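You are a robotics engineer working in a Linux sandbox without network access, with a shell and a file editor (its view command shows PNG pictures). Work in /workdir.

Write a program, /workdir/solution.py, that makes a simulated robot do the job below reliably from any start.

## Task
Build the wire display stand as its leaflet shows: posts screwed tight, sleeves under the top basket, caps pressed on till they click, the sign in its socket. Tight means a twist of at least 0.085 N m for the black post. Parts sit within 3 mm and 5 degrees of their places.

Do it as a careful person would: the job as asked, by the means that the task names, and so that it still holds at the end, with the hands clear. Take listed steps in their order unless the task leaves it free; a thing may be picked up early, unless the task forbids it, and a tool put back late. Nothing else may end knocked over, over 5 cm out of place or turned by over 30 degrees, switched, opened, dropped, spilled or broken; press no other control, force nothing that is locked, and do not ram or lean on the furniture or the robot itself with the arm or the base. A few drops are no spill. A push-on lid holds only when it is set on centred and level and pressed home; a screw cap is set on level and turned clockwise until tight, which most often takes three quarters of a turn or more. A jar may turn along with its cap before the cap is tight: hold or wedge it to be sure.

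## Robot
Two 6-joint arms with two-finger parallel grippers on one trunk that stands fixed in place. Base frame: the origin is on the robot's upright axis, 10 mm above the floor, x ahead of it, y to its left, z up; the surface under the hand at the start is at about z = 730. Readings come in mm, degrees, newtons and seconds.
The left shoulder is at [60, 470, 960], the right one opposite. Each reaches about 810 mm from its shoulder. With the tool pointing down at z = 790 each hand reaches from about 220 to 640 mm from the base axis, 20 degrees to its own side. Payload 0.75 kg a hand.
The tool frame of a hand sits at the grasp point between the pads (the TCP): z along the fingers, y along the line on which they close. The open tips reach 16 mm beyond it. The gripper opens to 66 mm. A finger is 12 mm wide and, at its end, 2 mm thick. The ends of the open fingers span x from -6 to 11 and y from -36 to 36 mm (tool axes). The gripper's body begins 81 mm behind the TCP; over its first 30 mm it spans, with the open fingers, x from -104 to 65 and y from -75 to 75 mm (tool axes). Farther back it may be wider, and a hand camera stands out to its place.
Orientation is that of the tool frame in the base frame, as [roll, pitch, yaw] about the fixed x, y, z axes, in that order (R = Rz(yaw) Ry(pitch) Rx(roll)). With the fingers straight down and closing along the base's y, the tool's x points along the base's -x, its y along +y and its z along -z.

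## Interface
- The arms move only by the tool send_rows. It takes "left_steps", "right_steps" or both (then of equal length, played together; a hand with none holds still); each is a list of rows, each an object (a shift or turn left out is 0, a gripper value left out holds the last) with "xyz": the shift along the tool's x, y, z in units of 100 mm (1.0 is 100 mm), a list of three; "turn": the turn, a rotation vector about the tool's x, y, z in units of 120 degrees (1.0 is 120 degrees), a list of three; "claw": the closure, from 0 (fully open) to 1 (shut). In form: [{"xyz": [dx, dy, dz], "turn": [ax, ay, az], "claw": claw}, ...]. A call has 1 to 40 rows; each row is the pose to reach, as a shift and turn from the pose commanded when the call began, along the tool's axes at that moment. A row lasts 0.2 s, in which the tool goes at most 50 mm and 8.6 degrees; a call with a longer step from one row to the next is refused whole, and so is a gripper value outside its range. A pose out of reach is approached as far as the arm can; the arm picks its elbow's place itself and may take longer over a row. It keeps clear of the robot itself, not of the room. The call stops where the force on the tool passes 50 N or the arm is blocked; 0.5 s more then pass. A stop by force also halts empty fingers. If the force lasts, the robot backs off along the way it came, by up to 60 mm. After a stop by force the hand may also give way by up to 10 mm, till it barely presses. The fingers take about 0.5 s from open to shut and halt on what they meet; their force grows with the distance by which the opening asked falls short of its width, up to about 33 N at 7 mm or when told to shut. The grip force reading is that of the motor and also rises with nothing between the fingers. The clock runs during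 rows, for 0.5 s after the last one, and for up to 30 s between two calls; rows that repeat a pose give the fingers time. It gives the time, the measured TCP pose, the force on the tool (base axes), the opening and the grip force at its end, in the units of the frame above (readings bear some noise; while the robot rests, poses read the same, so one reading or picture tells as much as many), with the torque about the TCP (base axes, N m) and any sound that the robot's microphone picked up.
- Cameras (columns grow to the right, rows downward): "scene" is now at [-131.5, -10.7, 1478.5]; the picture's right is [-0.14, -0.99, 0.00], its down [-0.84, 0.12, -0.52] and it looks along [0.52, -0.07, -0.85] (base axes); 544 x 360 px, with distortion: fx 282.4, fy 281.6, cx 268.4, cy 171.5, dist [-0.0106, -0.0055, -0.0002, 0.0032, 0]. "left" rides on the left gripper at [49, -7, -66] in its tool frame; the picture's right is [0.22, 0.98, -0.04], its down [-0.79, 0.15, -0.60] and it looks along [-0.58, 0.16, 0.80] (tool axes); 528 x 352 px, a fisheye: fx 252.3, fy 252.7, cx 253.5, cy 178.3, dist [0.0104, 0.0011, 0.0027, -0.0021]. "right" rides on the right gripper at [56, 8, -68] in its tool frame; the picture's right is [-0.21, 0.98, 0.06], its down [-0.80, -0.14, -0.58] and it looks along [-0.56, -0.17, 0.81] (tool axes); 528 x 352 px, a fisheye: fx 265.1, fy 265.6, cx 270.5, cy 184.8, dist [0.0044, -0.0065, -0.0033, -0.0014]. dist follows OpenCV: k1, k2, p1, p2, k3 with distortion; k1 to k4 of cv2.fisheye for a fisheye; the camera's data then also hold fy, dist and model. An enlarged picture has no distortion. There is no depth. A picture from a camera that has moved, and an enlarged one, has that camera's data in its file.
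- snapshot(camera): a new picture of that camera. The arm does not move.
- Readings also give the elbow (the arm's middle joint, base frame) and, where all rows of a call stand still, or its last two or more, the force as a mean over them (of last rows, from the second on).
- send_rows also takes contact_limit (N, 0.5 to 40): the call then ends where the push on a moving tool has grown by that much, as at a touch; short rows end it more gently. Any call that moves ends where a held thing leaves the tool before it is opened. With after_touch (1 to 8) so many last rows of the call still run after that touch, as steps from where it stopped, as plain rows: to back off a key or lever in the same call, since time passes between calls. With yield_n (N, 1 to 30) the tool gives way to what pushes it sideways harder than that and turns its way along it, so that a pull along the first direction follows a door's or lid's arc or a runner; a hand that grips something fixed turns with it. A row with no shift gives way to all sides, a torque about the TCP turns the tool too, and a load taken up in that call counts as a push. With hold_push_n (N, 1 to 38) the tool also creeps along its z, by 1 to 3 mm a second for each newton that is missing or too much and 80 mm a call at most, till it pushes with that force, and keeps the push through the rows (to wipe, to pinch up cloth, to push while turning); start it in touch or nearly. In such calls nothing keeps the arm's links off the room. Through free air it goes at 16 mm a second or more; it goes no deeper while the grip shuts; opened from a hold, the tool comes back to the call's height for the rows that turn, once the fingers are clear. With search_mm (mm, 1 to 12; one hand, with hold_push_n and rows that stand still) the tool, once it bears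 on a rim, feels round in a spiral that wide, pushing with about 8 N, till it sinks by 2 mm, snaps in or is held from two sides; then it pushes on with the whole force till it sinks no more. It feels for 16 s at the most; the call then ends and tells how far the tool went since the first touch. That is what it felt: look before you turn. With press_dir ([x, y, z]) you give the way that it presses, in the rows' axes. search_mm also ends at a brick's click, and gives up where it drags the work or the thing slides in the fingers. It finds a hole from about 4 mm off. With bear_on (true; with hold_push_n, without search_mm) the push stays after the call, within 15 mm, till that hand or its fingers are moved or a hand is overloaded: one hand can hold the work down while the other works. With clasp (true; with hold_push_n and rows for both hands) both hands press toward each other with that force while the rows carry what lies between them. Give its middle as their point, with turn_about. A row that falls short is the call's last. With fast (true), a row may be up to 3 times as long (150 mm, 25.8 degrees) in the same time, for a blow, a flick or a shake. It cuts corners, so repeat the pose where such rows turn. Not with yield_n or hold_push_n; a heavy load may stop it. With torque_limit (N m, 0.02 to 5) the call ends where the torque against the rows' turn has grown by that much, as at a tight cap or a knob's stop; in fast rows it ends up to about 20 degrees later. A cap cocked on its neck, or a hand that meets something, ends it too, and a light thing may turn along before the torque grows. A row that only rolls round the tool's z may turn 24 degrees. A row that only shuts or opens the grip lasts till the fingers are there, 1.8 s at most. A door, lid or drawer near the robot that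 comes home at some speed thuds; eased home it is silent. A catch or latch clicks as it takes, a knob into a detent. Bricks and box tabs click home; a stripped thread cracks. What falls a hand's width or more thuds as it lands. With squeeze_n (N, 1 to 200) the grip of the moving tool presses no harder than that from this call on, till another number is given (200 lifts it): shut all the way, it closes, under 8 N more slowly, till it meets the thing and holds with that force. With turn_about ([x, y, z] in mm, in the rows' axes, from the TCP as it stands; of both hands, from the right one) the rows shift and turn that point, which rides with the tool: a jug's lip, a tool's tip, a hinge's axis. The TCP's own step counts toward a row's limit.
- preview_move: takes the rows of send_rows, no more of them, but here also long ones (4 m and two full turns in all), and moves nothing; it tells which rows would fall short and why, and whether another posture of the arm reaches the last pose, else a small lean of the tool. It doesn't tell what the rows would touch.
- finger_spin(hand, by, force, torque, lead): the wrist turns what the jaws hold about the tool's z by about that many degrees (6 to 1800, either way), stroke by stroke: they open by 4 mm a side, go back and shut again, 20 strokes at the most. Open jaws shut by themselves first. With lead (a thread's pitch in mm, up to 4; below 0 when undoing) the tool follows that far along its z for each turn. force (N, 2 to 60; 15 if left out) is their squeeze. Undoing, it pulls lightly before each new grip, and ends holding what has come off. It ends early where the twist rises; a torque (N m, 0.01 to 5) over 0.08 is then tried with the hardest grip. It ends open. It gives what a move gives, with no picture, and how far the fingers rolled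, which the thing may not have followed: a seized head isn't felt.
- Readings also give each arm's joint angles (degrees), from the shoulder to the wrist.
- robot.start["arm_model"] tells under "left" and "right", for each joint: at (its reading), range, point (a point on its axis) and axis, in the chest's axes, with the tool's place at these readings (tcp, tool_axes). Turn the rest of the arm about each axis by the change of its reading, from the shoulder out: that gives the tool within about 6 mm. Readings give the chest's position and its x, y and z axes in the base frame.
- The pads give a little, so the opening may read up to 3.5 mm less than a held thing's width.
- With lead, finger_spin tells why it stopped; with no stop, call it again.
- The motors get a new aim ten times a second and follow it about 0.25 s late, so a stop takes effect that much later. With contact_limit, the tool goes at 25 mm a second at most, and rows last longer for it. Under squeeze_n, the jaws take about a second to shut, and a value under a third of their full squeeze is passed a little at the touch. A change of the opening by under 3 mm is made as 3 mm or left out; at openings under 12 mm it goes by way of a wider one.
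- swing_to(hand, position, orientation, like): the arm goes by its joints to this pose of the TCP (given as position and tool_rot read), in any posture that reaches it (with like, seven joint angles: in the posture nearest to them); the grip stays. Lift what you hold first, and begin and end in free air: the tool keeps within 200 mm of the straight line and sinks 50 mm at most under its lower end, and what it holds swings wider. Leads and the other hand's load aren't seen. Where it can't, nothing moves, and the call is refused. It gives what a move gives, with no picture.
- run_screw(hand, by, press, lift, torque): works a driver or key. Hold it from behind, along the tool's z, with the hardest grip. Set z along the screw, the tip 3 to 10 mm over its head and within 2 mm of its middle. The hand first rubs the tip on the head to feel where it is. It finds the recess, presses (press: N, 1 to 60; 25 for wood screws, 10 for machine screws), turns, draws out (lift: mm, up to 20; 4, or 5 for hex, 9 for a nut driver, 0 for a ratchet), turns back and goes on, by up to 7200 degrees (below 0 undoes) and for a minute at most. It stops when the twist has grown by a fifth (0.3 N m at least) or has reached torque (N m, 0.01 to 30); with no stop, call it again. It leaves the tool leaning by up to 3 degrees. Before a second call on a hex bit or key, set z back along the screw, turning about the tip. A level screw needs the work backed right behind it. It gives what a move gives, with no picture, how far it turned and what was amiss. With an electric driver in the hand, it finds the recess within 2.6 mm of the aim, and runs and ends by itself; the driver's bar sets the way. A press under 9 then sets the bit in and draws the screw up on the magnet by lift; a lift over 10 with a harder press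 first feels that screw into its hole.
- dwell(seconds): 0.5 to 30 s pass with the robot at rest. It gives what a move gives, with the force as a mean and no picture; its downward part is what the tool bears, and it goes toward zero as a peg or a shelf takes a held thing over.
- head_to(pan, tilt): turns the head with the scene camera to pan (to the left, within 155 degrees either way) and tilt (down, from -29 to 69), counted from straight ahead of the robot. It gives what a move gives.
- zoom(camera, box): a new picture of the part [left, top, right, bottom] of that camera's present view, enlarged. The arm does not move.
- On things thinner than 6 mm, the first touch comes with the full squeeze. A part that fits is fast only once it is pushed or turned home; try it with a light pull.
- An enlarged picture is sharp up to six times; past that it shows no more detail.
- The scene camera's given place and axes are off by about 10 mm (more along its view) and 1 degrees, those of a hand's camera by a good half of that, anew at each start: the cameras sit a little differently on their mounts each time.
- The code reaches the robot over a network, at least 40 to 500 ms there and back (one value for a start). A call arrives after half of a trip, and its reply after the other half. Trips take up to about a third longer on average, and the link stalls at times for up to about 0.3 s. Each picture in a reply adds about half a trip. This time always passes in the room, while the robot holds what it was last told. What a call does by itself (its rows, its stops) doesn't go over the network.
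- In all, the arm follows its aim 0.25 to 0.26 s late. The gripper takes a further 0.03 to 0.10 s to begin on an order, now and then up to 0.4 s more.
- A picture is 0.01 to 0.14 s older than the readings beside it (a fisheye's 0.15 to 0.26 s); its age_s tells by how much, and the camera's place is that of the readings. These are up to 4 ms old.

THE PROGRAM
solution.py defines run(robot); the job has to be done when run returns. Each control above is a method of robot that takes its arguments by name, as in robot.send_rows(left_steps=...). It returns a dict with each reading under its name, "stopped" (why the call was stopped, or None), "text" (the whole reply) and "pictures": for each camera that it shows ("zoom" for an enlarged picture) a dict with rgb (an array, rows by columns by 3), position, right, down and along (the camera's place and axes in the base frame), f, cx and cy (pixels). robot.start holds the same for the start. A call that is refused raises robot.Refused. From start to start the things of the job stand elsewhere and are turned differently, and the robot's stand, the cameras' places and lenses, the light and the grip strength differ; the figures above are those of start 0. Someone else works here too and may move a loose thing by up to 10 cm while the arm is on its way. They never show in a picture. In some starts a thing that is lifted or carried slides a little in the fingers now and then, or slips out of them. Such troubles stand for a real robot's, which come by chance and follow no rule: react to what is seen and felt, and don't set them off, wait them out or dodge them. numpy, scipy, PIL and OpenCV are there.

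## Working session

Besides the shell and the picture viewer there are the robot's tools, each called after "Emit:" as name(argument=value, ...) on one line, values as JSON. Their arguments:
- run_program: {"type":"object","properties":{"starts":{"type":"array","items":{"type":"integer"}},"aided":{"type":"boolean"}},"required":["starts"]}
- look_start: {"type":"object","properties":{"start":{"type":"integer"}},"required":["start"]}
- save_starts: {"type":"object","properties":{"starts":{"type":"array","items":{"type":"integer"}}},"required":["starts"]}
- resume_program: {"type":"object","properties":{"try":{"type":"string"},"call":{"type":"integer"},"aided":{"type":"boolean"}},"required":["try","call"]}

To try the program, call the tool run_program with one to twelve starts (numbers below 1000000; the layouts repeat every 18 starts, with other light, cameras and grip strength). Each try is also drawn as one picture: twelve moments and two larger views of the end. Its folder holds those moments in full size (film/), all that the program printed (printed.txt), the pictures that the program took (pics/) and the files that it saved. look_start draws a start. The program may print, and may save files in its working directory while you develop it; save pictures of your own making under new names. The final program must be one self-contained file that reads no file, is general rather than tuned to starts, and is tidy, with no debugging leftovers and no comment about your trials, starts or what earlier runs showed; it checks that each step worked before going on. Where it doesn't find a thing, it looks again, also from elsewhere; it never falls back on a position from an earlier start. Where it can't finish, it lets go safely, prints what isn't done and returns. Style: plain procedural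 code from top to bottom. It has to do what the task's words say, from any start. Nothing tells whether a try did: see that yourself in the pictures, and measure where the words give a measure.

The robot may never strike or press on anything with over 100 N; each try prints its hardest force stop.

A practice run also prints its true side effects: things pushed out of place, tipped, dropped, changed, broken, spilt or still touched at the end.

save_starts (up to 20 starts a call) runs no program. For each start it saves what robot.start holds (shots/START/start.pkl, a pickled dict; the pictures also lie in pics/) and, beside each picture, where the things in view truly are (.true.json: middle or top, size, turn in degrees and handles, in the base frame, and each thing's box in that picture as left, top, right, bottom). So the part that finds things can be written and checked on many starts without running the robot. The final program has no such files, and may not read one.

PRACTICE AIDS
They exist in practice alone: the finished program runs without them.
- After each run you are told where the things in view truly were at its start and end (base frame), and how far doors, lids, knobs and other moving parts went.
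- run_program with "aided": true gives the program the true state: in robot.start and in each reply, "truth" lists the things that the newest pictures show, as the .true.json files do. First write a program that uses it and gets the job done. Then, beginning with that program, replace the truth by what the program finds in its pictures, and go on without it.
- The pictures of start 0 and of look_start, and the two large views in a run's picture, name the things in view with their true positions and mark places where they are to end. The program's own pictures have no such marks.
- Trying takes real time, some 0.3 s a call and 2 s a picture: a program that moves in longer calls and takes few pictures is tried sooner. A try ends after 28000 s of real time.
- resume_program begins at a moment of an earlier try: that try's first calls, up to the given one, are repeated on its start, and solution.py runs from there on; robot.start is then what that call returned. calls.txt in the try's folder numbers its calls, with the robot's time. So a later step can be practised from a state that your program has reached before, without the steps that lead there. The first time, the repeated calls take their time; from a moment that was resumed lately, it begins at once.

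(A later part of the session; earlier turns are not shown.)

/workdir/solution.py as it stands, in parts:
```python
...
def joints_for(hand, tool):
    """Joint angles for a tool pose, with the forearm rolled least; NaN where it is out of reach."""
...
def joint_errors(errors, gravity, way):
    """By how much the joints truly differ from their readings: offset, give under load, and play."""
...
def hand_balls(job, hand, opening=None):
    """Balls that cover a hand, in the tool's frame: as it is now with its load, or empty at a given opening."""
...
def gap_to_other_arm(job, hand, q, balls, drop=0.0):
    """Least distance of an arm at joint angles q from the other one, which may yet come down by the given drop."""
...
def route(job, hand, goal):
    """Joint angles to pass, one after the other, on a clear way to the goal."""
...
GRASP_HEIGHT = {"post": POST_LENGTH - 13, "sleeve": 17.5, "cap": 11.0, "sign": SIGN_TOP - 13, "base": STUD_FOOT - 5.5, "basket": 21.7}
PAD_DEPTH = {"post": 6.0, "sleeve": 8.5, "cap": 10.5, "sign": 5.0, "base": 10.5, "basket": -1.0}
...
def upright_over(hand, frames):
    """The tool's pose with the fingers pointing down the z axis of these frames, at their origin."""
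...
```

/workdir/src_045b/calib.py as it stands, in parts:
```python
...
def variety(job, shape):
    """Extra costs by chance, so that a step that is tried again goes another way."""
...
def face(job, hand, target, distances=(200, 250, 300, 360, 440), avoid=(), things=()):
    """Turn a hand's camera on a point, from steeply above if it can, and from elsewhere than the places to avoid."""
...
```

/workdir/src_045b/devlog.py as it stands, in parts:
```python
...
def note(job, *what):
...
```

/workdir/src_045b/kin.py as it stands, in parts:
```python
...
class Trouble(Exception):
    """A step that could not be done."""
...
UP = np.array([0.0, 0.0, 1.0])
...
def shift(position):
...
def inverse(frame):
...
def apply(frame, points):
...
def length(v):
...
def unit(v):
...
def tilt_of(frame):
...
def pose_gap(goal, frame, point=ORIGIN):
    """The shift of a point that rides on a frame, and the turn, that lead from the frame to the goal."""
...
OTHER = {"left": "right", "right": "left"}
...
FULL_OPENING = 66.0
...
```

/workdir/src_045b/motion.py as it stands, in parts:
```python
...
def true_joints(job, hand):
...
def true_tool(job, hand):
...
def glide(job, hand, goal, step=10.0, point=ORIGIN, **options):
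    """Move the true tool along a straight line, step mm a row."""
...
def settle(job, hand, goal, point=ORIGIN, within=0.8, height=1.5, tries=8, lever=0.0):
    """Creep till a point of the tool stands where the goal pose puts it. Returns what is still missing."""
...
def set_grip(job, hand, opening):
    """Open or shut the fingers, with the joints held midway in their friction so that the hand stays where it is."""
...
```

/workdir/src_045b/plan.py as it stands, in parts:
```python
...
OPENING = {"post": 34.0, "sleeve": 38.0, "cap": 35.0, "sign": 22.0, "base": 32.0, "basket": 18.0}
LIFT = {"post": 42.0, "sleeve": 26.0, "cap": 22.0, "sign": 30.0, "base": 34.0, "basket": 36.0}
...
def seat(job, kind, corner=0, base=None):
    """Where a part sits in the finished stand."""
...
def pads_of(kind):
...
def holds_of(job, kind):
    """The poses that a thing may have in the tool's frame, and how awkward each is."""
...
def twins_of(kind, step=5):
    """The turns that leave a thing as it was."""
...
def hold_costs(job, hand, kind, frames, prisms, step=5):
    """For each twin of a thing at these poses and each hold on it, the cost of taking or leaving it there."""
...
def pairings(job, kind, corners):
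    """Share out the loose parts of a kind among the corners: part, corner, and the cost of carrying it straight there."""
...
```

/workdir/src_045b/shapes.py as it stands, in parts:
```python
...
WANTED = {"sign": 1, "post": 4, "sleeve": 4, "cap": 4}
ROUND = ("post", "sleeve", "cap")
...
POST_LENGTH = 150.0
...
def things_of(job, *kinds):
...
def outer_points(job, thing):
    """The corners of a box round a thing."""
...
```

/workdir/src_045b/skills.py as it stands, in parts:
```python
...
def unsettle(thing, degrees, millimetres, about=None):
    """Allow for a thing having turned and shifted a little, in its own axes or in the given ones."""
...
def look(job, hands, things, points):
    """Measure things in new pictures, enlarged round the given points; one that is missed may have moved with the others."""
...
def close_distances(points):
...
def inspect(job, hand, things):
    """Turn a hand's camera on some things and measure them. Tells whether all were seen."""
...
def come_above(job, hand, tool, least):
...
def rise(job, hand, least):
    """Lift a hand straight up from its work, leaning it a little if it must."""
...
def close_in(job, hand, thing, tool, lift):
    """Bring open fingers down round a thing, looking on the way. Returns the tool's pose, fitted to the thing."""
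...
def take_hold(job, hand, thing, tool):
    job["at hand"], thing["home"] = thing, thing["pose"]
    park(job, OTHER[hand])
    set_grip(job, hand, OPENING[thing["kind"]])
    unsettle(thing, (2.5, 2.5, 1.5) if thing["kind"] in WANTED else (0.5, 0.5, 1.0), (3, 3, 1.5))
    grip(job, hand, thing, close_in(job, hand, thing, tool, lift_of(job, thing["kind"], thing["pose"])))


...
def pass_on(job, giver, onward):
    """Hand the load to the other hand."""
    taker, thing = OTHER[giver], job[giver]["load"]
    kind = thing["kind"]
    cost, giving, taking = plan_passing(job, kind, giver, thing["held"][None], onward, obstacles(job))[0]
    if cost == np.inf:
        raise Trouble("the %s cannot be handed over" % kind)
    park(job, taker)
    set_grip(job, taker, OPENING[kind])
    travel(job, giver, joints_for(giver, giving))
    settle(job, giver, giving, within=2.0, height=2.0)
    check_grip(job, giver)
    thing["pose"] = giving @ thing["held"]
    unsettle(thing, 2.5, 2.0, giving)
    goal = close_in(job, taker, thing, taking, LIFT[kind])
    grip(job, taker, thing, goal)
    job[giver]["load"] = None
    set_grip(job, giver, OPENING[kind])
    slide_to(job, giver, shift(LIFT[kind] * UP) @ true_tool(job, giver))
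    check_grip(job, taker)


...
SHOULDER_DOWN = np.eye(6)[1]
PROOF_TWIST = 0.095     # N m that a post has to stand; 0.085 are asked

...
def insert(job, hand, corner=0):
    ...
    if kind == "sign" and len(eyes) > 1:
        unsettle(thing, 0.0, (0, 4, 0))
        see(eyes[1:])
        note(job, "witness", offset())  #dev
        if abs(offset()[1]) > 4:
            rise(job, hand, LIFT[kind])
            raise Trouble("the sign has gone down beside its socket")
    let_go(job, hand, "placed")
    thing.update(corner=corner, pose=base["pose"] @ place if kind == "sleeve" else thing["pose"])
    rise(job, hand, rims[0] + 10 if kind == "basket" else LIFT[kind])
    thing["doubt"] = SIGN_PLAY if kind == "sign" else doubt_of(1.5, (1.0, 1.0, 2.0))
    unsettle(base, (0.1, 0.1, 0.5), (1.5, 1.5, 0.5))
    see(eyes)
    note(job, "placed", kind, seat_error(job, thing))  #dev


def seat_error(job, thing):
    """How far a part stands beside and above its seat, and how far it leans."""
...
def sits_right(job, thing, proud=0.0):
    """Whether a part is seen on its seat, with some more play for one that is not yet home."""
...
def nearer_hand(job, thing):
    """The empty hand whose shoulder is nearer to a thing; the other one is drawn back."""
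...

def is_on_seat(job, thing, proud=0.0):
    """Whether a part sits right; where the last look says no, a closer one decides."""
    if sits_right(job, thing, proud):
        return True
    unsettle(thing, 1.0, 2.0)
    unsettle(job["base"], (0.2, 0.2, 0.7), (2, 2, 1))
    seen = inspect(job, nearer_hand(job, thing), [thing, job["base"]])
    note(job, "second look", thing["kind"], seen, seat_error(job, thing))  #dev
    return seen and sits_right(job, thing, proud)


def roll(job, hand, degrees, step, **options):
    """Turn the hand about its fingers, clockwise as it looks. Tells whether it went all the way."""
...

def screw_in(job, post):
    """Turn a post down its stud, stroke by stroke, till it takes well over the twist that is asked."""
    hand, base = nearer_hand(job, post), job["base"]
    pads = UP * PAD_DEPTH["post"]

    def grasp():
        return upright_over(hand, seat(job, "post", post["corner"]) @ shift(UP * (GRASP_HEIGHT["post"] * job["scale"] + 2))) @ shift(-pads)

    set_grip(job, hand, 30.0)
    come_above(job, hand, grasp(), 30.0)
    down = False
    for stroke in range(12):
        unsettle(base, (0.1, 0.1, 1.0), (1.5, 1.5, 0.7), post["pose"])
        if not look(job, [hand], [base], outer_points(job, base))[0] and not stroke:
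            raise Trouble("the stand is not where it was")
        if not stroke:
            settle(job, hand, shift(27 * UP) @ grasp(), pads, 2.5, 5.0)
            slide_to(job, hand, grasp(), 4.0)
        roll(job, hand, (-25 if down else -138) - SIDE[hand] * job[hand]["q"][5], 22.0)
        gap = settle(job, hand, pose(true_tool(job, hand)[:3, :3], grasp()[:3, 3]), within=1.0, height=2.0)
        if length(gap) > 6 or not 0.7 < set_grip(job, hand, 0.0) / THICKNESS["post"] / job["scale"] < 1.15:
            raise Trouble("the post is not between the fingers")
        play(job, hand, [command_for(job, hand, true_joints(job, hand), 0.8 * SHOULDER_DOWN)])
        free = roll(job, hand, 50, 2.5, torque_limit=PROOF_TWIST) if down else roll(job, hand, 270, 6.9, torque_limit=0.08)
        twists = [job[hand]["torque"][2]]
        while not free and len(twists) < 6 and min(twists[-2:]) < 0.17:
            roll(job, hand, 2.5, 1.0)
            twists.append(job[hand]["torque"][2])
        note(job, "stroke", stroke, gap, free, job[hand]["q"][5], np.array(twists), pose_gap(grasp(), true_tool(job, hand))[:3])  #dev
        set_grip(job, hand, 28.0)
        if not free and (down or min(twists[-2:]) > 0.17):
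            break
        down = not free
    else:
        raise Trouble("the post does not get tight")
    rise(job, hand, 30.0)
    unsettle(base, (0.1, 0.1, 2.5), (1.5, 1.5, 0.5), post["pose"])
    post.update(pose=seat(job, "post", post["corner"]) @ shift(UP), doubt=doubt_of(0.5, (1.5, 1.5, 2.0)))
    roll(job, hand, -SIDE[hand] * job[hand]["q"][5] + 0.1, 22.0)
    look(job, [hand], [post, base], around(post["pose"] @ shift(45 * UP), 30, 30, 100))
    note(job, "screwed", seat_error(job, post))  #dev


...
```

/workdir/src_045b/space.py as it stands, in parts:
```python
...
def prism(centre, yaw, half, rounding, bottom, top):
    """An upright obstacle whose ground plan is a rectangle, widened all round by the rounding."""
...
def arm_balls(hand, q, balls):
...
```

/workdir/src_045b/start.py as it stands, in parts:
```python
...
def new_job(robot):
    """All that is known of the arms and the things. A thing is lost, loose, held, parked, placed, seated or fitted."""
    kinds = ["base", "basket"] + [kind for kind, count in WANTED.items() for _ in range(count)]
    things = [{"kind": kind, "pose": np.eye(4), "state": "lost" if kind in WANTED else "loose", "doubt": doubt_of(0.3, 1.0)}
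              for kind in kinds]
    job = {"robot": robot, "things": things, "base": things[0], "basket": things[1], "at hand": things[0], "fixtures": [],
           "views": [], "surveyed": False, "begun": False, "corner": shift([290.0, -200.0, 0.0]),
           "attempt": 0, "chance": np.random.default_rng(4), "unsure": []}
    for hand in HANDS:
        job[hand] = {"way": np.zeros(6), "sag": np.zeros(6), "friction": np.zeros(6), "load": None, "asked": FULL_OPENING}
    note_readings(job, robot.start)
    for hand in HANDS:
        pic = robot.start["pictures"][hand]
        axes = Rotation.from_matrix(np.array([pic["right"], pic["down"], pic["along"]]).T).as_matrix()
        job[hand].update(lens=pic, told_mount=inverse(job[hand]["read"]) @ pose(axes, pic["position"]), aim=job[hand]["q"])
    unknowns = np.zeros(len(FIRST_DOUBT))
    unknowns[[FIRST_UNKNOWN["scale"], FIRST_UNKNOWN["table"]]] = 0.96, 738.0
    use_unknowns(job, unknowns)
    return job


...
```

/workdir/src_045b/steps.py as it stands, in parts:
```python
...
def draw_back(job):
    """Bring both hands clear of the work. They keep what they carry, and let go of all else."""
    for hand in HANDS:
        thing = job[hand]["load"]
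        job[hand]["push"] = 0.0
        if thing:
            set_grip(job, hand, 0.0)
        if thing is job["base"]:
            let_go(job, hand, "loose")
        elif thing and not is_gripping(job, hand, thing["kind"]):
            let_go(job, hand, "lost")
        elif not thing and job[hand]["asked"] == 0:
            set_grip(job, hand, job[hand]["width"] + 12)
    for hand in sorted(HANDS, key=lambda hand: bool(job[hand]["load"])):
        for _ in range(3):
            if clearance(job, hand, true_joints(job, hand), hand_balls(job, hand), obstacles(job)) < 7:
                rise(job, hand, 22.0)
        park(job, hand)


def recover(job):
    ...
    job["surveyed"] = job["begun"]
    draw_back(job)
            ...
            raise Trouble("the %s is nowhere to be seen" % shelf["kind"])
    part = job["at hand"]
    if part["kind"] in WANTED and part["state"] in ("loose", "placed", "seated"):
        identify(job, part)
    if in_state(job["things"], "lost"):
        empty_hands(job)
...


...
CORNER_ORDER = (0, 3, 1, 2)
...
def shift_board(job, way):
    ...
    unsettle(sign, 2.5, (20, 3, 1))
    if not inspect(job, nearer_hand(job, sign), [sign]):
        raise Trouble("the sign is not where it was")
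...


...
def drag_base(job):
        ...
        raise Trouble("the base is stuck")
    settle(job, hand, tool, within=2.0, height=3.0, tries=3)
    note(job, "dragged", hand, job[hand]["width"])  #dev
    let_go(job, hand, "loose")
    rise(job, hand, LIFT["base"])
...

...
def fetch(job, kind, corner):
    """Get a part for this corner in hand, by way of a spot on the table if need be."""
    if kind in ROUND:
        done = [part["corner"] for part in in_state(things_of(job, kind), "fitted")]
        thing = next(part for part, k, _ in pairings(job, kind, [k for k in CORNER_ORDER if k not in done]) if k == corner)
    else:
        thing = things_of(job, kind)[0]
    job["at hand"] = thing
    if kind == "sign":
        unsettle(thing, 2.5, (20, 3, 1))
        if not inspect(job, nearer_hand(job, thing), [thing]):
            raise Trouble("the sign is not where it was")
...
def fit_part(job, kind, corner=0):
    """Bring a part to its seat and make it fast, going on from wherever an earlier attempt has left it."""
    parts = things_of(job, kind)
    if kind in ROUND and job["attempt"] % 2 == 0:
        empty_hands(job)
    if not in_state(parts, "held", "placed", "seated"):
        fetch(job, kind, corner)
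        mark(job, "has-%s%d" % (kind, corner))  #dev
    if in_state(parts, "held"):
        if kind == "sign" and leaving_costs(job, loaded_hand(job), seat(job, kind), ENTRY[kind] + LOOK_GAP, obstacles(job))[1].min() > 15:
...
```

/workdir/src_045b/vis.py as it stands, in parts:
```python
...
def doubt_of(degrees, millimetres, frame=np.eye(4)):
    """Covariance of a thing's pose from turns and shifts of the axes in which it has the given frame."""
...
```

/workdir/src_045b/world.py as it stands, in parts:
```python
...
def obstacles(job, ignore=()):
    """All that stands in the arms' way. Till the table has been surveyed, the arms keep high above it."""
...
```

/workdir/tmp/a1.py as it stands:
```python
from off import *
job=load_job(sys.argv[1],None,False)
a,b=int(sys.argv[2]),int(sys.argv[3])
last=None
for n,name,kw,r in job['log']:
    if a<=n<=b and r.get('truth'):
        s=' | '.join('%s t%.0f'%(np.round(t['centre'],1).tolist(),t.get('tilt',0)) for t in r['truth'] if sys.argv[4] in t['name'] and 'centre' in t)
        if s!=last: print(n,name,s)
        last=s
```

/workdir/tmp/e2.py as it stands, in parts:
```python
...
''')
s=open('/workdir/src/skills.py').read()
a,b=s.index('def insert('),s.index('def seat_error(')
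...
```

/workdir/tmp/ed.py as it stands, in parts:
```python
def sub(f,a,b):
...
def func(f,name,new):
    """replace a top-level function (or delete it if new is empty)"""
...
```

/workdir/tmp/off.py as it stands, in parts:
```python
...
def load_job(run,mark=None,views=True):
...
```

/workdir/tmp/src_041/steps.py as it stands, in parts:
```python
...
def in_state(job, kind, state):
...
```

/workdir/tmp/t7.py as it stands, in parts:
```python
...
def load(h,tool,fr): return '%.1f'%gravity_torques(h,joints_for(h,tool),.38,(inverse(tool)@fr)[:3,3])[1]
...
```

```bash
cd /workdir/tmp && python ov.py 4 400 046_start127:1052,1055 046_start142:757,760r,760 046_start140:1578,1579r,1579; python a1.py 046_start142 140 950 sleeve | cut -c1-150 | awk 'NR<4 || NR>14' | head; cd ..; python tools_log.py 046_start127 1050 1055 | cut -c1-150;  grep -A32 'MARK has-sign0' runs/046_start140/notes.txt | head -40 | cut -c1-120
```

```text
140 dwell [337.0, -140.0, 755.0] t0 | [643.0, -355.0, 755.0] t0 | [547.0, -247.0, 758.0] t0 | [319.0, -291.0, 755.0] t0
141 snapshot [643.0, -355.0, 755.0] t0 | [547.0, -247.0, 758.0] t0
178 zoom [337.0, -140.0, 755.0] t0 | [643.0, -355.0, 755.0] t0 | [547.0, -247.0, 758.0] t0
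427 zoom [337.0, -140.0, 755.0] t0 | [643.0, -355.0, 755.0] t0 | [547.0, -247.0, 758.0] t0
431 zoom [337.0, -140.0, 755.0] t0 | [643.0, -355.0, 755.0] t0 | [547.0, -247.0, 758.0] t0 | [319.0, -291.0, 755.0] t0
432 zoom [337.0, -140.0, 755.0] t0 | [643.0, -355.0, 755.0] t0 | [547.0, -247.0, 758.0] t0
438 zoom [337.0, -140.0, 755.0] t0 | [643.0, -355.0, 755.0] t0 | [547.0, -247.0, 758.0] t0 | [319.0, -291.0, 755.0] t0
439 zoom [337.0, -140.0, 755.0] t0 | [643.0, -355.0, 755.0] t0 | [547.0, -247.0, 758.0] t0
443 zoom [337.0, -140.0, 755.0] t0 | [643.0, -355.0, 755.0] t0 | [547.0, -247.0, 758.0] t0 | [319.0, -291.0, 755.0] t0
444 zoom [337.0, -140.0, 755.0] t0 | [643.0, -355.0, 755.0] t0 | [547.0, -247.0, 758.0] t0
1050 swing_to {} t 1639.8 r p[623.2,-172.1,820.1] q[34.0,59.0,43.1,-22.4,63.5,57.4] F[-5.7,-4.8,1.1] M[0.01,-0.15,0.07] w37.6 g0.0 {}
1051 dwell {'seconds': 0.5} t 1641.1 {}
1053 send_rows {'right_steps': 7} t 1643.6 r p[620.1,-168.7,785.4] q[34.4,62.0,43.8,-22.9,60.5,58.8] F[-9.1,-6.0,2.9] M[0.03,0.05,-0.07] w37.6 g0.1 {}
1054 dwell {'seconds': 0.5} t 1644.8 {}
1544 MARK has-sign0
1552   fit 1552 sign 0.98 48 [ 1.01  0.43 -0.49] [ 0.46  1.   -0.44]
1555   fit 1555 sign 0.98 51 [-0.01 -0.06  0.07] [ 0.01  0.35 -0.05]
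1556 close in sign [0.76 0.14 0.13]
1557 grip left sign 2.80 [-0.21 -0.   -0.48]
1564   fit 1564 sign 1.00 107 [-0.22 -0.27  0.1 ] [ 0.36 -0.51  0.51]
1575   fit 1574 sign 1.00 95 [-0.08 -0.    0.01] [ 0.01 -0.11  0.02]
1575   fit 1574 basket 0.79 294 [ 0.21 -0.2   0.32] [-3.38  5.27  1.77]
1575   fit 1575 sign 0.70 146 [-0.4  -0.63  0.12] [ 5.08 -3.34 -2.31]
1575   fit 1575 basket 0.82 639 [0.07 0.03 0.07] [0.74 0.38 0.25]
1579   fit 1578 sign 0.98 97 [-0.04 -0.03  0.01] [ 0.06 -0.03  0.13]
1579   fit 1578 basket 0.78 335 [0.32 0.03 0.43] [-7.1   6.12  3.44]
1579   fit 1579 sign 0.35 72 [-0.19  0.32  0.18] [-1.74 -2.17 -4.36]
1579   fit 1579 basket 0.81 601 [-0.1   0.06 -0.3 ] [ 3.3  -3.92 -0.21]
1579   fit 1578 sign 0.98 97 [-0.04 -0.02  0.01] [ 0.05 -0.03  0.11]
1579   fit 1578 basket 0.76 326 [ 0.03 -0.08  0.02] [-1.91  1.72  3.55]
1579   fit 1579 sign 0.33 68 [-0.08  0.77  0.16] [-2.18 -2.52 -3.99]
1579   fit 1579 basket 0.81 604 [-0.42 -0.06 -0.72] [ 8.47 -8.41 -0.09]
1579 TROUBLE fit_part > insert > sinks > see <run_path>.Trouble: the sign or the stand is not to be seen where it should
1594 shelf base 0.69 [ 1.6  -0.74 -0.11 -0.03 -0.04 -0.01]
1595   fit 1595 base 0.42 770 [-0.11  0.01 -0.02] [-0.09  0.08  0.12]
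1608   fit 1608 sign 0.96 64 [ 6.89  0.17 -0.16] [-0.13 10.82 -0.47]
1611   fit 1611 sign 0.58 50 [-0.19 -0.65 -0.06] [ 0.53 -0.59  0.73]
1612 close in sign [-0.6   0.87 -0.92]
1613 grip right sign 2.80 [0.18 0.   1.  ]
1619   fit 1619 sign 0.81 54 [-0.19  0.81 -0.2 ] [-0.92 -0.21  0.32]
1626   fit 1625 sign 0.88 67 [ 0.12 -0.14 -0.04] [ 0.21  0.1  -0.02]
1626   fit 1625 basket 0.88 296 [-0.32  0.04 -0.85] [ 9.39 -9.22 -0.73]
1626   fit 1626 sign 0.70 112 [0.12 0.19 0.29] [-1.67  0.9   0.32]
1626   fit 1626 basket 0.86 681 [-0.47 -0.18 -0.79] [ 7.59 -9.56 -0.63]
1630   fit 1629 sign 0.91 67 [-0.  0. -0.] [ 0.   -0.03  0.  ]
1630   fit 1629 basket 0.86 366 [ 0.05  0.01 -0.01] [0.58 0.06 0.18]
1630   fit 1630 sign 0.84 158 [ 0.06 -0.3  -0.29] [-1.23  0.75  0.39]
```

View /workdir/tmp/s.png

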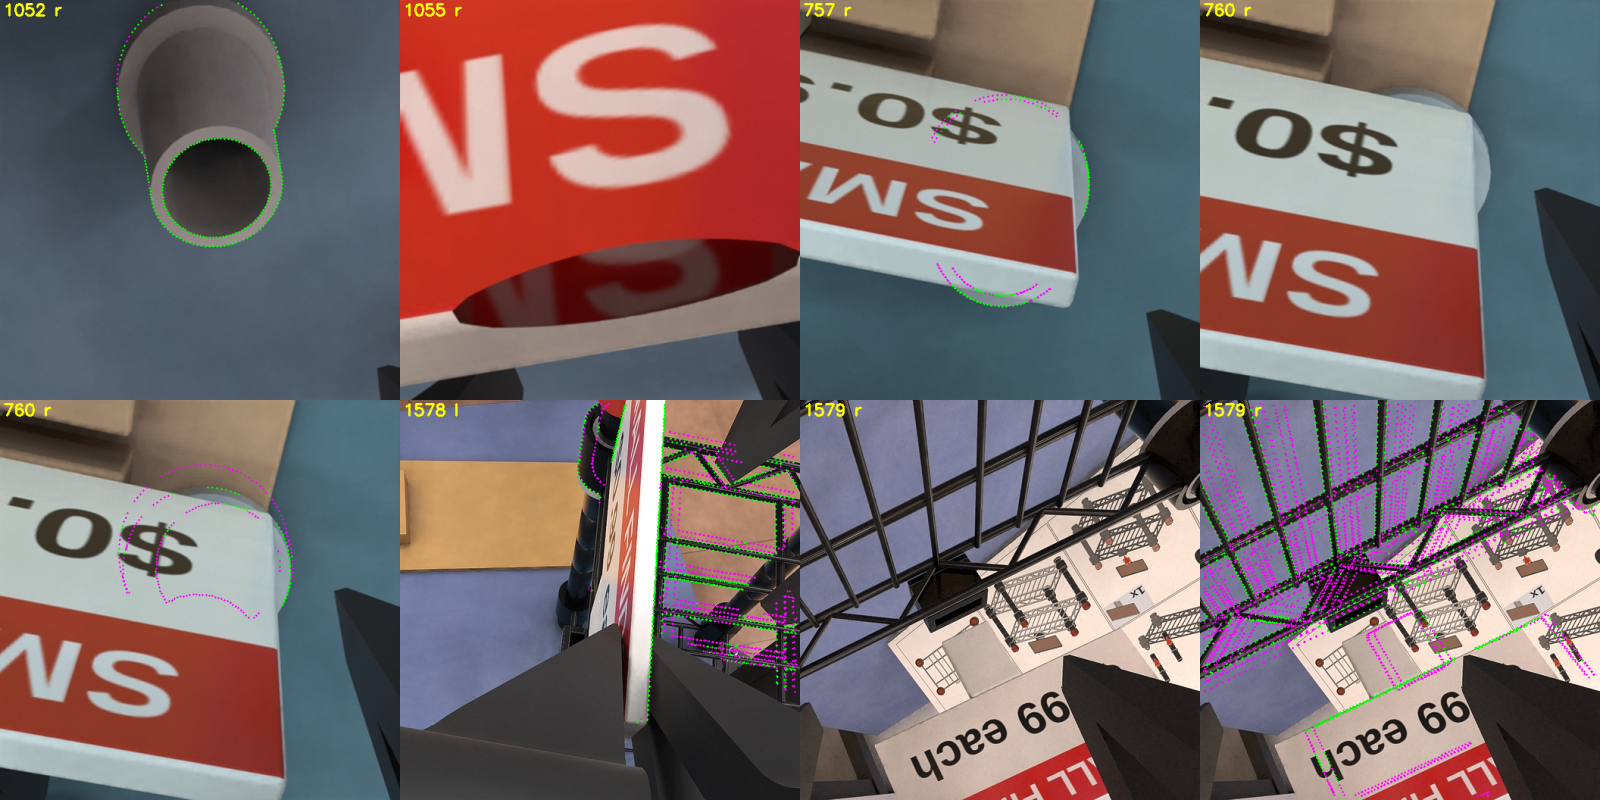

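```bash
cd /workdir && cp -r src src_046 && cd tmp && cat ed.py && cat > e1.py <<'E'
from ed import *
func('skills.py','inspect','''def inspect(job, hand, things, cameras):
    """Measure some things from a place that is not yet in the list of cameras. Tells whether all were seen."""
    points = np.vstack([outer_points(job, thing) for thing in things])
    set_grip(job, hand, FULL_OPENING)
    cameras.append(face(job, hand, points.mean(0), close_distances(points), cameras, things))
    return look(job, [hand], things, points).all()
''')
func('skills.py','is_on_seat','''def is_on_seat(job, thing, proud=0.0):
    """Whether a part sits right; where the last look says no, closer ones from other sides decide."""
    cameras, seen = [], False
    while not sits_right(job, thing, proud) and len(cameras) < 3:
        unsettle(thing, 1.0, 2.0)
        unsettle(job["base"], (0.2, 0.2, 0.7), (2, 2, 1))
        seen |= inspect(job, nearer_hand(job, thing), [thing, job["base"]], cameras)
        note(job, "second look", thing["kind"], seen, seat_error(job, thing))  #dev
    if cameras and not seen:
        raise Trouble("the %s is not to be seen on its seat" % thing["kind"])
    return sits_right(job, thing, proud)
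''')
sub('skills.py','''def screw_in(job, post):
''','''def steady(job, hand, post):
    """Set a hand's fingers loosely round another corner, so that the stand cannot turn with the post. Tells whether it got there."""
    top = apply(post["pose"], UP * POST_LENGTH * job["scale"])
    forearm = arm_balls(OTHER[hand], true_joints(job, OTHER[hand]), np.zeros((0, 4)))
    swept = [prism(top, 0, (0, 0), radius, top[2] + bottom, top[2] + 220) for radius, bottom in ((100, 25), (140, 55))]
    swept += [prism(ball, 0, (0, 0), 60, ball[2] - 120, ball[2] + 60) for ball in forearm]
    posts, choices = in_state(things_of(job, "post"), "fitted"), []
    for thing in [job["base"]] + posts:
        kind = thing["kind"]
        tools = thing["pose"] @ twins_of(kind)[:, None] @ inverse(holds_of(job, kind)[0])
        spots = apply(tools, pads_of(kind))[..., :2]
        askew = np.sum(tools[..., :2, 1] * unit(spots - top[:2]), axis=-1)
        costs = hold_costs(job, hand, kind, thing["pose"], obstacles(job, [thing]) + swept) + 20 * askew ** 2
        costs[np.abs(askew) > 0.6] = np.inf
        for part in [post] + posts * (kind == "base"):
            costs[length(spots - part["pose"][:2, 3]) < 30] = np.inf
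        choices.append((costs.min(), tools.reshape(-1, 4, 4)[np.argmin(costs + variety(job, costs.shape))]))
    cost, tool = min(choices, key=lambda choice: choice[0])
    note(job, "steady", hand, [choice[0] for choice in choices], 180 - tilt_of(tool), length(tool[:2, 3] - top[:2]))  #dev
    if cost > 30 or job["attempt"] > 2:
        return False
    set_grip(job, hand, OPENING["base"])
    unsettle(job["base"], (0.5, 0.5, 1.0), (3, 3, 1.5))
    close_in(job, hand, job["base"], tool, LIFT["base"])
    set_grip(job, hand, LOOSE_HOLD)
    return True


def screw_in(job, post):
''')
sub('skills.py','''    come_above(job, hand, grasp(), 30.0)
    down = False
''','''    come_above(job, hand, grasp(), 30.0)
    steadied, down = steady(job, OTHER[hand], post), False
    enough = 0.17 if steadied else 0.125
    unsettle(base, (0.2, 0.2, 0.7), (2, 2, 1))
''')
sub('skills.py','min(twists[-2:]) < 0.17:','min(twists[-2:]) < enough:')
sub('skills.py','min(twists[-2:]) > 0.17):','min(twists[-2:]) >= enough):')
sub('skills.py','''        raise Trouble("the post does not get tight")
''','''        raise Trouble("the post does not get tight")
    if steadied:
        set_grip(job, OTHER[hand], OPENING["base"])
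        rise(job, OTHER[hand], LIFT["base"])
''')
sub('skills.py','''PROOF_TWIST =''','''LOOSE_HOLD = 21.0
PROOF_TWIST =''')
sub('skills.py','''    job["at hand"], thing["home"] = thing, thing["pose"]
''','''    job["at hand"] = thing
    thing.update(home=thing["pose"], corner=None)
''')
sub('skills.py','''    kind = thing["kind"]
    base, job["heard"] =''','''    kind, thing["corner"] = thing["kind"], corner
    base, job["heard"] =''')
sub('skills.py','''    thing.update(corner=corner, pose=base["pose"] @ place if kind == "sleeve" else thing["pose"])
''','''    thing["pose"] = base["pose"] @ place if kind == "sleeve" else thing["pose"]
''')
sub('steps.py','job[hand]["asked"] == 0:','job[hand]["asked"] <= LOOSE_HOLD:')
sub('steps.py','inspect(job, nearer_hand(job, sign), [sign])','inspect(job, nearer_hand(job, sign), [sign], [])')
sub('steps.py','inspect(job, nearer_hand(job, thing), [thing])','inspect(job, nearer_hand(job, thing), [thing], [])')
sub('steps.py','''    part = job["at hand"]
''','''    part = job["at hand"]
    if part["kind"] in WANTED and part["state"] == "lost" and part["corner"] is not None:
        part.update(state="placed", pose=seat(job, part["kind"], part["corner"]))
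''')
sub('start.py','''    things = [{"kind": kind, "pose": np.eye(4), "state": "lost" if kind in WANTED else "loose", "doubt": doubt_of(0.3, 1.0)}
              for kind in kinds]''','''    things = [{"kind": kind, "pose": np.eye(4), "doubt": doubt_of(0.3, 1.0), "corner": None,
               "state": "lost" if kind in WANTED else "loose"} for kind in kinds]''')
sub('steps.py','''    if kind in ROUND:
        done = [part["corner"] for part in in_state(things_of(job, kind), "fitted")]
        thing = next(part for part, k, _ in pairings(job, kind, [k for k in CORNER_ORDER if k not in done]) if k == corner)
    else:
        thing = things_of(job, kind)[0]
''','''    parts = things_of(job, kind)
    astray = [part for part in in_state(parts, "loose") if length(pose_gap(part["pose"], seat(job, kind, corner))[:2]) < 15]
    thing = (astray + parts)[0]
    if kind in ROUND and not astray:
        done = [part["corner"] for part in in_state(parts, "fitted")]
        thing = next(part for part, k, _ in pairings(job, kind, [k for k in CORNER_ORDER if k not in done]) if k == corner)
''')
sub('steps.py','''    """Get a part for this corner in hand, by way of a spot on the table if need be."""''','''    """Get a part for this corner in hand, by way of a spot on the table if need be; one that sits askew there comes first."""''')
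sub('steps.py','''    settle(job, hand, tool, within=2.0, height=3.0, tries=3)
    note(job, "dragged", hand, job[hand]["width"])  #dev
''','''    lead = np.zeros(3)
    for _ in range(4):
        missing = pose_gap(tool, true_tool(job, hand), pads_of("base"))[:3] * [1, 1, 0]
        if length(missing) > 2.5:
            lead += unit(missing) * min(length(missing), 5.0)
            glide(job, hand, shift(lead) @ tool, 4.0, learn=False)
    note(job, "dragged", hand, job[hand]["width"], lead, missing)  #dev
''')
E
python e1.py; cd ..; grep -n 'inspect(\|"corner"\]' src/*.py | grep -v 'job\["corner"\]' | cut -c1-170; sed -n '/^def read_views/,/^def /p' src/survey.py; cat exp/main.py mk.py | head -90
```

```text
def sub(f,a,b):
    f='/workdir/src/%s.py'%f; s=open(f).read(); assert s.count(a)==1,(f,s.count(a),a); open(f,'w').write(s.replace(a,b))
def func(f,name,new):
    """replace a top-level function (or delete it if new is empty)"""
    import re
    f='/workdir/src/%s.py'%f; s=open(f).read(); m=re.search(r'^def %s\(.*?(?=^\S|\Z)'%name,s[0:],re.S|re.M)
    a=s.index('def %s('%name); m=re.search(r'^[^\s]',s[a+4:],re.M) ; 
    rest=s[a:].split('\n'); k=1
    while k<len(rest) and (rest[k]=='' or rest[k][0] in ' \t'): k+=1
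    tail='\n'.join(rest[k:]); new=new.strip('\n')
    open(f,'w').write((s[:a]+(new+'\n\n\n' if new else '')+tail).rstrip('\n')+'\n')
src/skills.py:100:def inspect(job, hand, things):
src/skills.py:435:    frame = inverse(seat(job, thing["kind"], thing["corner"])) @ thing["pose"]
src/skills.py:458:    seen = inspect(job, nearer_hand(job, thing), [thing, job["base"]])
src/skills.py:475:        return upright_over(hand, seat(job, "post", post["corner"]) @ shift(UP * (GRASP_HEIGHT["post"] * job["scale"] + 2))) @ shift(-pads)
src/skills.py:506:    post.update(pose=seat(job, "post", post["corner"]) @ shift(UP), doubt=doubt_of(0.5, (1.5, 1.5, 2.0)))
src/skills.py:546:    cap.update(pose=seat(job, "cap", cap["corner"]) @ shift(UP), doubt=doubt_of(1.0, (1.5, 1.5, 3.0)))
src/steps.py:42:        return seat(job, "sleeve", part["corner"]) @ shift(np.outer(np.arange(0, ENTRY["sleeve"], 10), UP))
src/steps.py:193:    if not inspect(job, nearer_hand(job, sign), [sign]):
src/steps.py:297:        done = [part["corner"] for part in in_state(things_of(job, kind), "fitted")]
src/steps.py:304:        if not inspect(job, nearer_hand(job, thing), [thing]):
def read_views(job, views, ruled_out):
    """Give the loose and the lost parts the places at which the views show them."""
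    for kind in WANTED:
        parts = in_state(things_of(job, kind), "loose", "lost")
        known = [part["pose"] for part in in_state(parts, "loose")]
        built_in = [part["pose"] for part in in_state(things_of(job, kind), "placed", "seated", "fitted")]
        for part in parts:
            part["state"] = "lost"
        for part, (share, frame) in zip(parts, find_kind(job, views, kind, known, built_in + ruled_out.get(kind, [])) if parts else ()):
            part.update(pose=frame, state="loose", doubt=doubt_of(0.3, 1.0), likeness=share)
    map_fixtures(job, views)


def survey(job):


NAMES = ["cal", "survey", "check", "place", "park", "uncover", "base", "layout"] + ["%s%d" % d for _, _, d in STEPS[8:]]
def trace(job):
    import sys
    note(job, "TROUBLE", " > ".join(f.name for f in traceback.extract_tb(sys.exc_info()[2])[1:]), traceback.format_exc().splitlines()[-1][:200])
    job["troubles"] = job.get("troubles", 0) + 1
    if job["troubles"] > 7: raise RuntimeError("too many troubles")
def leaflet(job):
    target = np.array([770.0, job["base"]["pose"][1, 3], job["table"] + 150]); park(job, "right")
    q, cams = viewpoints(job, "left", target, (330, 380, 430), (-30, 0, 30))
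    travel(job, "left", q[np.argmin(unit(cams - target)[:, 0] + length(cams - target) / 2000)])
    note(job, "leaflet", take_picture(job, "left", around(shift(target), 10, 230, 140))["n"])
def run(robot):
    first = 0
    if RESUME:
        key = min(RESUME, key=lambda k: abs(k[0] - robot.start["t"]) + np.abs(np.array(k[1:]) - (list(robot.start["left_position"]) + list(robot.start["right_position"]))).sum())
        name, blob = RESUME[key]
        job = thaw(robot, base64.b64decode(blob)); note_readings(job, robot.start); job["troubles"] = 0
        first = NAMES.index(name.split("-")[-1]) + ("-" not in name)
    else:
        job = new_job(robot)
        if carry_out(job, STEPS[:2]): return
        first = 2
    if LAST == 'x': return experiment(job)
    undone = carry_out(job, STEPS[first:NAMES.index(LAST) + 1])
    succeeds(job, draw_back)
    print("undone: " + undone[0][0] if undone else "DONE", job["unsure"])
"""mk.py LAST [run:mark ...]  -> builds solution.py (dev) and prints the resume arguments"""
import sys,pickle,base64,subprocess,re
last=sys.argv[1]; R={}
for a in sys.argv[2:]:
    run,m=a.split(':'); n,blob=pickle.load(open(f'runs/{run}/extra.pkl','rb'))['marks'][m]
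    log=pickle.load(open(f'runs/{run}/log.pkl','rb')); r=[x[3] for x in log if x[0]<=n and 'left_position' in x[3]][-1]
    total=max(int(l.split()[0].rstrip('.:')) for l in open(f'runs/{run}/calls.txt') if re.match(r'\s*\d+',l))
    import zlib; j=pickle.loads(zlib.decompress(blob)); j.pop('inland',0); blob=zlib.compress(pickle.dumps(j))
    R[(r['t'],*r['left_position'],*r['right_position'])]=(m,base64.b64encode(blob).decode())
    print(run,'call',total-sum(x[0]>n and 'refused' not in x[3] for x in log))
open('tmp/cfg.py','w').write('\nLAST = %r\nRESUME = %r\n'%(last,R))
subprocess.run(['./build.sh','tmp/cfg.py','exp/main.py']+['exp/x.py']*(last=='x'))Traceback (most recent call last):
  File "/workdir/tmp/e1.py", line 2, in <module>
    func('skills.py','inspect','''def inspect(job, hand, things, cameras):
    ~~~~^^^^^^^^^^^^^^^^^^^^^^^^^^^^^^^^^^^^^^^^^^^^^^^^^^^^^^^^^^^^^^^^^^
        """Measure some things from a place that is not yet in the list of cameras. Tells whether all were seen."""
        ^^^^^^^^^^^^^^^^^^^^^^^^^^^^^^^^^^^^^^^^^^^^^^^^^^^^^^^^^^^^^^^^^^^^^^^^^^^^^^^^^^^^^^^^^^^^^^^^^^^^^^^^^^^
    ...<3 lines>...
        return look(job, [hand], things, points).all()
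        ^^^^^^^^^^^^^^^^^^^^^^^^^^^^^^^^^^^^^^^^^^^^^^
    ''')
    ^^^^
  File "/workdir/tmp/ed.py", line 6, in func
    f='/workdir/src/%s.py'%f; s=open(f).read(); m=re.search(r'^def %s\(.*?(?=^\S|\Z)'%name,s[0:],re.S|re.M)
                                ~~~~^^^
FileNotFoundError: [Errno 2] No such file or directory: '/workdir/src/skills.py.py'
```

```bash
cd /workdir/tmp && sed -i "s/'skills.py'/'skills'/; s/'steps.py'/'steps'/; s/'start.py'/'start'/" e1.py && cat >> e1.py <<'E'
sub('survey','''        parts = in_state(things_of(job, kind), "loose", "lost")
''','''        parts = in_state(things_of(job, kind), "loose") + in_state(things_of(job, kind), "lost")
''')
E
python e1.py && cd .. && python mk.py sign0 && cd tmp && python names.py ../solution.py | grep -v 'unused local'; cat ../both.sh; cat > s1.py <<'E'
from off import *
runs=sorted(os.path.basename(r) for r in glob.glob('/workdir/runs/04[56]_*'))[int(sys.argv[1])::2]
for run in runs:
    for m in ('on-post0','on-post3','on-post1','on-post2'):
        try: job=load_job(run,m,False)
        except KeyError: continue
        job['verbose']=0; out=[]
        lib.note=lambda job,*a: out.append(a)
        def travel(job,hand,goal):
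            t=time.time(); r=route(job,hand,goal); out.append(('r',hand[0],len(r),round(time.time()-t,1))); job[hand]['q']=goal-joint_errors(job[hand]['errors'],job[hand]['gravity'],job[hand]['way'])
        def set_grip(job,hand,w): job[hand]['width']=w
        def close_in(job,hand,thing,tool,lift):
            lib.come_above(job,hand,tool,lift); q=joints_for(hand,tool); job[hand]['q']=q-joint_errors(job[hand]['errors'],job[hand]['gravity'],job[hand]['way'])
        lib.travel=travel; lib.set_grip=set_grip; lib.close_in=close_in
        post=in_state(things_of(job,'post'),'placed')[0]
        hand=nearer_hand(job,post); out.clear()
        g=upright_over(hand, seat(job, "post", post["corner"]) @ shift(UP * (GRASP_HEIGHT["post"] * job["scale"] + 2))) @ shift(-UP*PAD_DEPTH['post'])
        try:
            set_grip(job,hand,30); lib.come_above(job,hand,g,30)
            ok=steady(job,OTHER[hand],post)
            q=joints_for(hand,g)*[1,1,1,1,1,0]+np.outer(np.arange(-138,139,6),np.eye(6)[5])
            gap=gap_to_other_arm(job,hand,q,hand_balls(job,hand)).min()
            s=[o for o in out if o[0]=='steady'][0]
            print(run[4:],m[3:],hand[0],ok,np.round(s[2],1),int(s[3]),int(s[4]),'gap %d'%gap,[o[1:] for o in out if o[0]=='r'][1:])
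        except Trouble as e: print(run,m,e)
E
cd ..; ./both.sh s1.py
```

```text
undefined experiment in run
unused top: ['_', 'fit_part', 'leaflet']
dups ['take_picture', 'run']
(python tmp/$1 0 1 2 3 4 5 6 7 8 > tmp/o1.txt 2>&1 & python tmp/$1 9 10 11 12 13 14 15 16 17 > tmp/o2.txt 2>&1; wait); cat tmp/o1.txt tmp/o2.txt
python -c "
from PIL import Image; import numpy as np
Image.fromarray(np.vstack([np.array(Image.open('tmp/s%d.png'%k)) for k in (0,9)])).save('tmp/s.png')" 2>/dev/null
start110 post0 l False [inf] 48 8 gap 259 []
start110 post3 l False [inf inf] 47 119 gap 225 []
start110 post1 l True [inf 1.8 0.4] 23 247 gap 53 [('r', 2, 0.7)]
start110 post2 l True [inf 5.1 inf 0.7] 28 217 gap 35 [('r', 4, 0.3)]
start112 post0 r True [0.2] 0 236 gap 69 [('l', 1, 0.0)]
start112 post3 r True [0.5 inf] 0 236 gap 72 [('l', 1, 0.0)]
start112 post1 l True [inf 1.1 0.3] 19 239 gap 35 [('r', 2, 0.1)]
start112 post2 l True [inf 0.7 1.  inf] 20 238 gap 35 [('r', 3, 1.5)]
start118 post0 r True [0.2] 0 240 gap 73 [('l', 1, 0.0)]
start118 post3 r True [0.8 inf] 6 241 gap 74 [('l', 1, 0.0)]
start118 post1 l True [inf 0.3 1. ] 19 242 gap 39 [('r', 1, 0.0)]
start118 post2 l True [inf 1.  inf 0.7] 15 242 gap 28 [('r', 4, 0.3)]
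start120 post0 r True [0.6] 0 232 gap 59 [('l', 1, 0.0)]
start120 post3 l False [inf inf] 48 111 gap 151 []
start120 post1 l True [inf 1.  0.5] 19 232 gap 29 [('r', 2, 0.3)]
start120 post2 l True [inf 0.6 0.9 inf] 20 232 gap 29 [('r', 3, 0.3)]
start124 post0 r True [0.4] 0 230 gap 66 [('l', 1, 0.0)]
start124 post3 r True [0.7 inf] 0 230 gap 66 [('l', 1, 0.0)]
start124 post1 l True [inf 0.4 1.2] 20 232 gap 28 [('r', 1, 0.0)]
start124 post2 l True [inf 1.2 inf 0.7] 7 234 gap 31 [('r', 4, 0.3)]
start133 post0 r True [0.3] 0 233 gap 69 [('l', 1, 0.0)]
start133 post3 r True [0.7 inf] 0 234 gap 69 [('l', 1, 0.0)]
start133 post1 l True [inf 0.4 1.2] 19 233 gap 31 [('r', 1, 0.0)]
start133 post2 l True [inf inf 1.1 0.7] 20 234 gap 31 [('r', 4, 0.6)]
start127 post0 r True [0.2] 0 240 gap 76 [('l', 1, 0.0)]
start127 post3 r True [0.5 inf] 0 240 gap 70 [('l', 2, 0.2)]
start127 post1 l True [inf 0.3 0.8] 15 243 gap 28 [('r', 2, 0.2)]
start127 post2 l True [inf 0.7 0.5 inf] 15 242 gap 28 [('r', 4, 2.5)]
start132 post0 r True [0.3] 0 235 gap 67 [('l', 1, 0.0)]
start132 post3 r True [0.7 inf] 0 234 gap 59 [('l', 2, 0.2)]
start132 post1 l True [inf 0.4 0.9] 19 235 gap 33 [('r', 2, 0.1)]
start132 post2 l True [inf 0.8 inf 0.6] 20 236 gap 33 [('r', 3, 0.4)]
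start137 post0 r True [0.4] 0 229 gap 61 [('l', 1, 0.0)]
start137 post3 r True [1.6 inf] 30 205 gap 67 [('l', 1, 0.0)]
046_start137 on-post1 the left hand cannot reach far enough
start140 post0 r True [0.1] 0 245 gap 78 [('l', 1, 0.0)]
start140 post3 r True [0.6 inf] 5 216 gap 62 [('l', 1, 0.0)]
Traceback (most recent call last):
  File "/workdir/tmp/s1.py", line 24, in <module>
    print(run[4:],m[3:],hand[0],ok,np.round(s[2],1),int(s[3]),int(s[4]),'gap %d'%gap,[o[1:] for o in out if o[0]=='r'][1:])
                                                                        ~~~~~~~~^~~~
ValueError: cannot convert float NaN to integer
start126 post0 r True [0.1] 0 248 gap 82 [('l', 1, 0.0)]
start126 post3 r True [0.5 inf] 6 217 gap 65 [('l', 1, 0.0)]
start126 post1 l True [inf 0.7 0.2] 15 250 gap 36 [('r', 2, 0.3)]
start126 post2 l True [inf inf 0.5 0.6] 15 250 gap 36 [('r', 2, 1.5)]
start134 post0 r True [0.2] 0 235 gap 67 [('l', 1, 0.0)]
start134 post3 r True [ 1. inf] 24 213 gap 65 [('l', 1, 0.0)]
start134 post1 l True [3.6 0.4 1.2] 19 237 gap 34 [('r', 1, 0.0)]
start134 post2 l True [inf 1.2 1.6 inf] 27 209 gap 27 [('r', 2, 0.0)]
start128 post0 l False [inf] 48 9 gap 258 []
start128 post3 l False [inf inf] 48 119 gap 224 []
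start128 post1 l True [inf 2.3 0.4] 24 247 gap 53 [('r', 2, 0.3)]
start128 post2 l True [inf 6.  0.7 inf] 28 217 gap 35 [('r', 3, 0.4)]
start135 post0 r True [0.3] 0 234 gap 70 [('l', 1, 0.0)]
start135 post3 r True [0.6 inf] 0 235 gap 70 [('l', 1, 0.0)]
start135 post1 l True [inf 0.4 1. ] 19 236 gap 33 [('r', 2, 0.3)]
start135 post2 l True [inf 0.9 0.6 inf] 20 237 gap 33 [('r', 3, 1.6)]
start139 post0 l False [inf] 48 8 gap 255 []
start139 post3 l False [inf inf] 48 116 gap 214 []
start139 post1 l True [inf 0.4 2. ] 20 241 gap 38 [('r', 2, 0.5)]
start139 post2 l True [inf 0.8 5.6 inf] 28 212 gap 30 [('r', 2, 0.4)]
start142 post0 r True [0.4] 0 230 gap 62 [('l', 1, 0.0)]
start142 post3 r True [0.8 inf] 0 230 gap 66 [('l', 1, 0.0)]
start142 post1 l True [inf 1.3 0.4] 23 231 gap 39 [('r', 1, 0.0)]
start142 post2 l True [inf 0.8 inf 1.2] 20 230 gap 28 [('r', 3, 0.5)]
start144 post0 r True [0.2] 0 238 gap 71 [('l', 1, 0.0)]
start144 post3 r True [0.5 inf] 0 238 gap 74 [('l', 1, 0.0)]
start144 post1 l True [inf 0.3 0.9] 19 240 gap 37 [('r', 1, 0.0)]
start144 post2 l True [inf 0.9 0.6 inf] 16 240 gap 26 [('r', 4, 1.1)]
start152 post0 r True [0.2] 0 237 gap 72 [('l', 1, 0.0)]
start152 post3 r True [ 1. inf] 24 213 gap 66 [('l', 1, 0.0)]
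start152 post1 l True [4.  0.4 1.2] 19 237 gap 35 [('r', 1, 0.0)]
start152 post2 l True [inf 1.2 0.8 inf] 19 238 gap 35 [('r', 2, 0.3)]
```

```bash
cd /workdir/tmp && cat > s2.py <<'E'
import sys,pickle,numpy as np
for run in sys.argv[1:]:
    d='/workdir/runs/%s/'%run; log=pickle.load(open(d+'log.pkl','rb'))
    yaw=None; on=False; line=''
    for n,name,kw,r in log:
        ts=[t for t in r.get('truth') or [] if 'base' in t['name'] and 'centre' in t]
        new=ts[0]['yaw'] if ts else yaw
        if 'torque_limit' in kw and r.get('stopped'): on='left' if 'left_steps' in kw else 'right'; line='%s %d '%(run[-3:],n)
        if on and 'squeeze_n' in kw: on=False; print(line)
        if on: line+=' %.2f/%d'%(r[on+'_ft_torque'][2],new-yaw)
        yaw=new
E
python s2.py 045_start119 046_start137 046_start140 046_start151 046_start142 046_start128 045_start113 | paste - - | cut -c1-200
```

```text
119 381  -0.10/0 0.08/0 0.06/0 0.09/0 0.09/0 0.09/0	119 393  0.00/0 0.11/0 0.16/0 0.14/-1 0.09/-1 0.07/0
119 496  -0.10/0 0.10/0 0.09/0 0.08/0 0.08/-1 0.16/-1	119 508  -0.06/0 0.14/0 0.12/0 0.11/-1 0.12/-1 0.11/-2
119 681  -0.15/-1 0.12/0 0.14/-1 0.11/-2 0.13/-2 0.12/0	119 699  -0.15/0 0.10/0 0.15/-1 0.18/-2 0.19/-2
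119 811  -0.15/0 0.12/0 0.20/-1 0.15/0 0.15/0 0.17/0	119 823  -0.06/0 0.13/0 0.12/0 0.15/0 0.13/0 0.17/0
137 452  -0.09/-2 0.10/0 0.15/-2 0.13/-2 0.15/-2 0.15/-2	137 465  -0.06/-2 0.11/0 0.14/-1 0.18/-3 0.11/-2 0.15/-2
137 567  -0.09/-2 0.12/0 0.13/-2 0.15/-2 0.12/-3 0.15/-2	137 580  -0.10/-3 0.07/0 0.18/-1 0.19/-2
140 451  -0.12/-2 0.15/0 0.17/-1 0.17/-1	140 461  -0.11/-3 0.10/0 0.32/0 0.27/-2
140 592  -0.05/-3 0.09/0 0.23/0 0.13/-2 0.17/-2 0.22/-2	140 605  -0.10/0 0.15/0 0.18/-1 0.20/-2
140 854  -0.06/-1 0.19/0 0.21/0	140 951  -0.05/-4 0.10/0 0.08/-1 0.14/-3 0.20/-1 0.20/-3
151 449  -0.10/-1 0.10/0 0.11/0 0.09/0 0.16/0 0.12/0	151 461  -0.15/0 0.11/0 0.18/0 0.11/0 0.15/0 0.09/0
151 563  -0.12/0 0.14/0 0.16/0 0.09/-1 0.17/0 0.14/0	151 575  -0.14/-3 0.14/0 0.08/-2 0.07/-3 0.15/-2 0.17/-2
151 698  -0.12/-1 0.11/0 0.12/-1 0.15/0 0.12/-1 0.14/-3	151 716  -0.15/0 0.16/0 0.11/0 0.14/0 0.13/-1 0.22/0
151 826  -0.11/-1 0.11/0 0.12/0 0.13/0 0.09/0 0.14/-1	151 839  -0.16/-1 0.13/-1 0.11/-2 0.16/-2 0.16/-2 0.15/-2
142 382  -0.11/0 0.10/0 0.21/0 0.13/0 0.14/0 0.13/0	142 394  -0.10/0 0.11/0 0.14/0 0.11/0 0.07/0 0.08/0
142 492  -0.12/0 0.13/0 0.12/0 0.16/0 0.11/0 0.08/0	142 504  -0.07/0 0.16/0 0.20/0 0.19/0
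142 608  -0.11/0 0.11/0 0.19/0 0.17/0	142 618  -0.13/0 0.11/0 0.11/0 0.05/0 0.08/0 0.16/0
142 726  -0.09/0 0.09/0 0.07/0 0.17/0 0.14/0 0.18/0	142 739  -0.07/0 0.19/0 0.14/0 0.15/0 0.14/0 0.05/0
128 499  -0.11/0 0.15/0 0.17/0 0.15/0 0.12/0 0.19/0	128 512  -0.14/0 0.14/0 0.15/0 0.20/0 0.18/0
128 610  -0.18/0 0.11/0 0.11/0 0.13/0 0.12/0 0.12/0	128 622  -0.09/0 0.13/0 0.12/0 0.14/0 0.22/0 0.16/0
128 719  -0.13/0 0.14/0 0.11/0 0.13/0 0.13/0 0.15/0	128 731  -0.11/0 0.13/0 0.17/0 0.11/0 0.16/0 0.21/0
128 826  -0.13/0 0.14/0 0.13/0 0.16/0 0.10/0 0.15/0	128 838  -0.07/0 0.15/0 0.18/0 0.15/0 0.19/0 0.16/0
113 417  -0.13/0 0.18/0 0.21/0	113 514  -0.08/0 0.13/0 0.26/0 0.25/-2
113 617  -0.15/0 0.14/0 0.24/0 0.25/0	113 714  -0.15/-1 0.11/0 0.25/0 0.25/0
```

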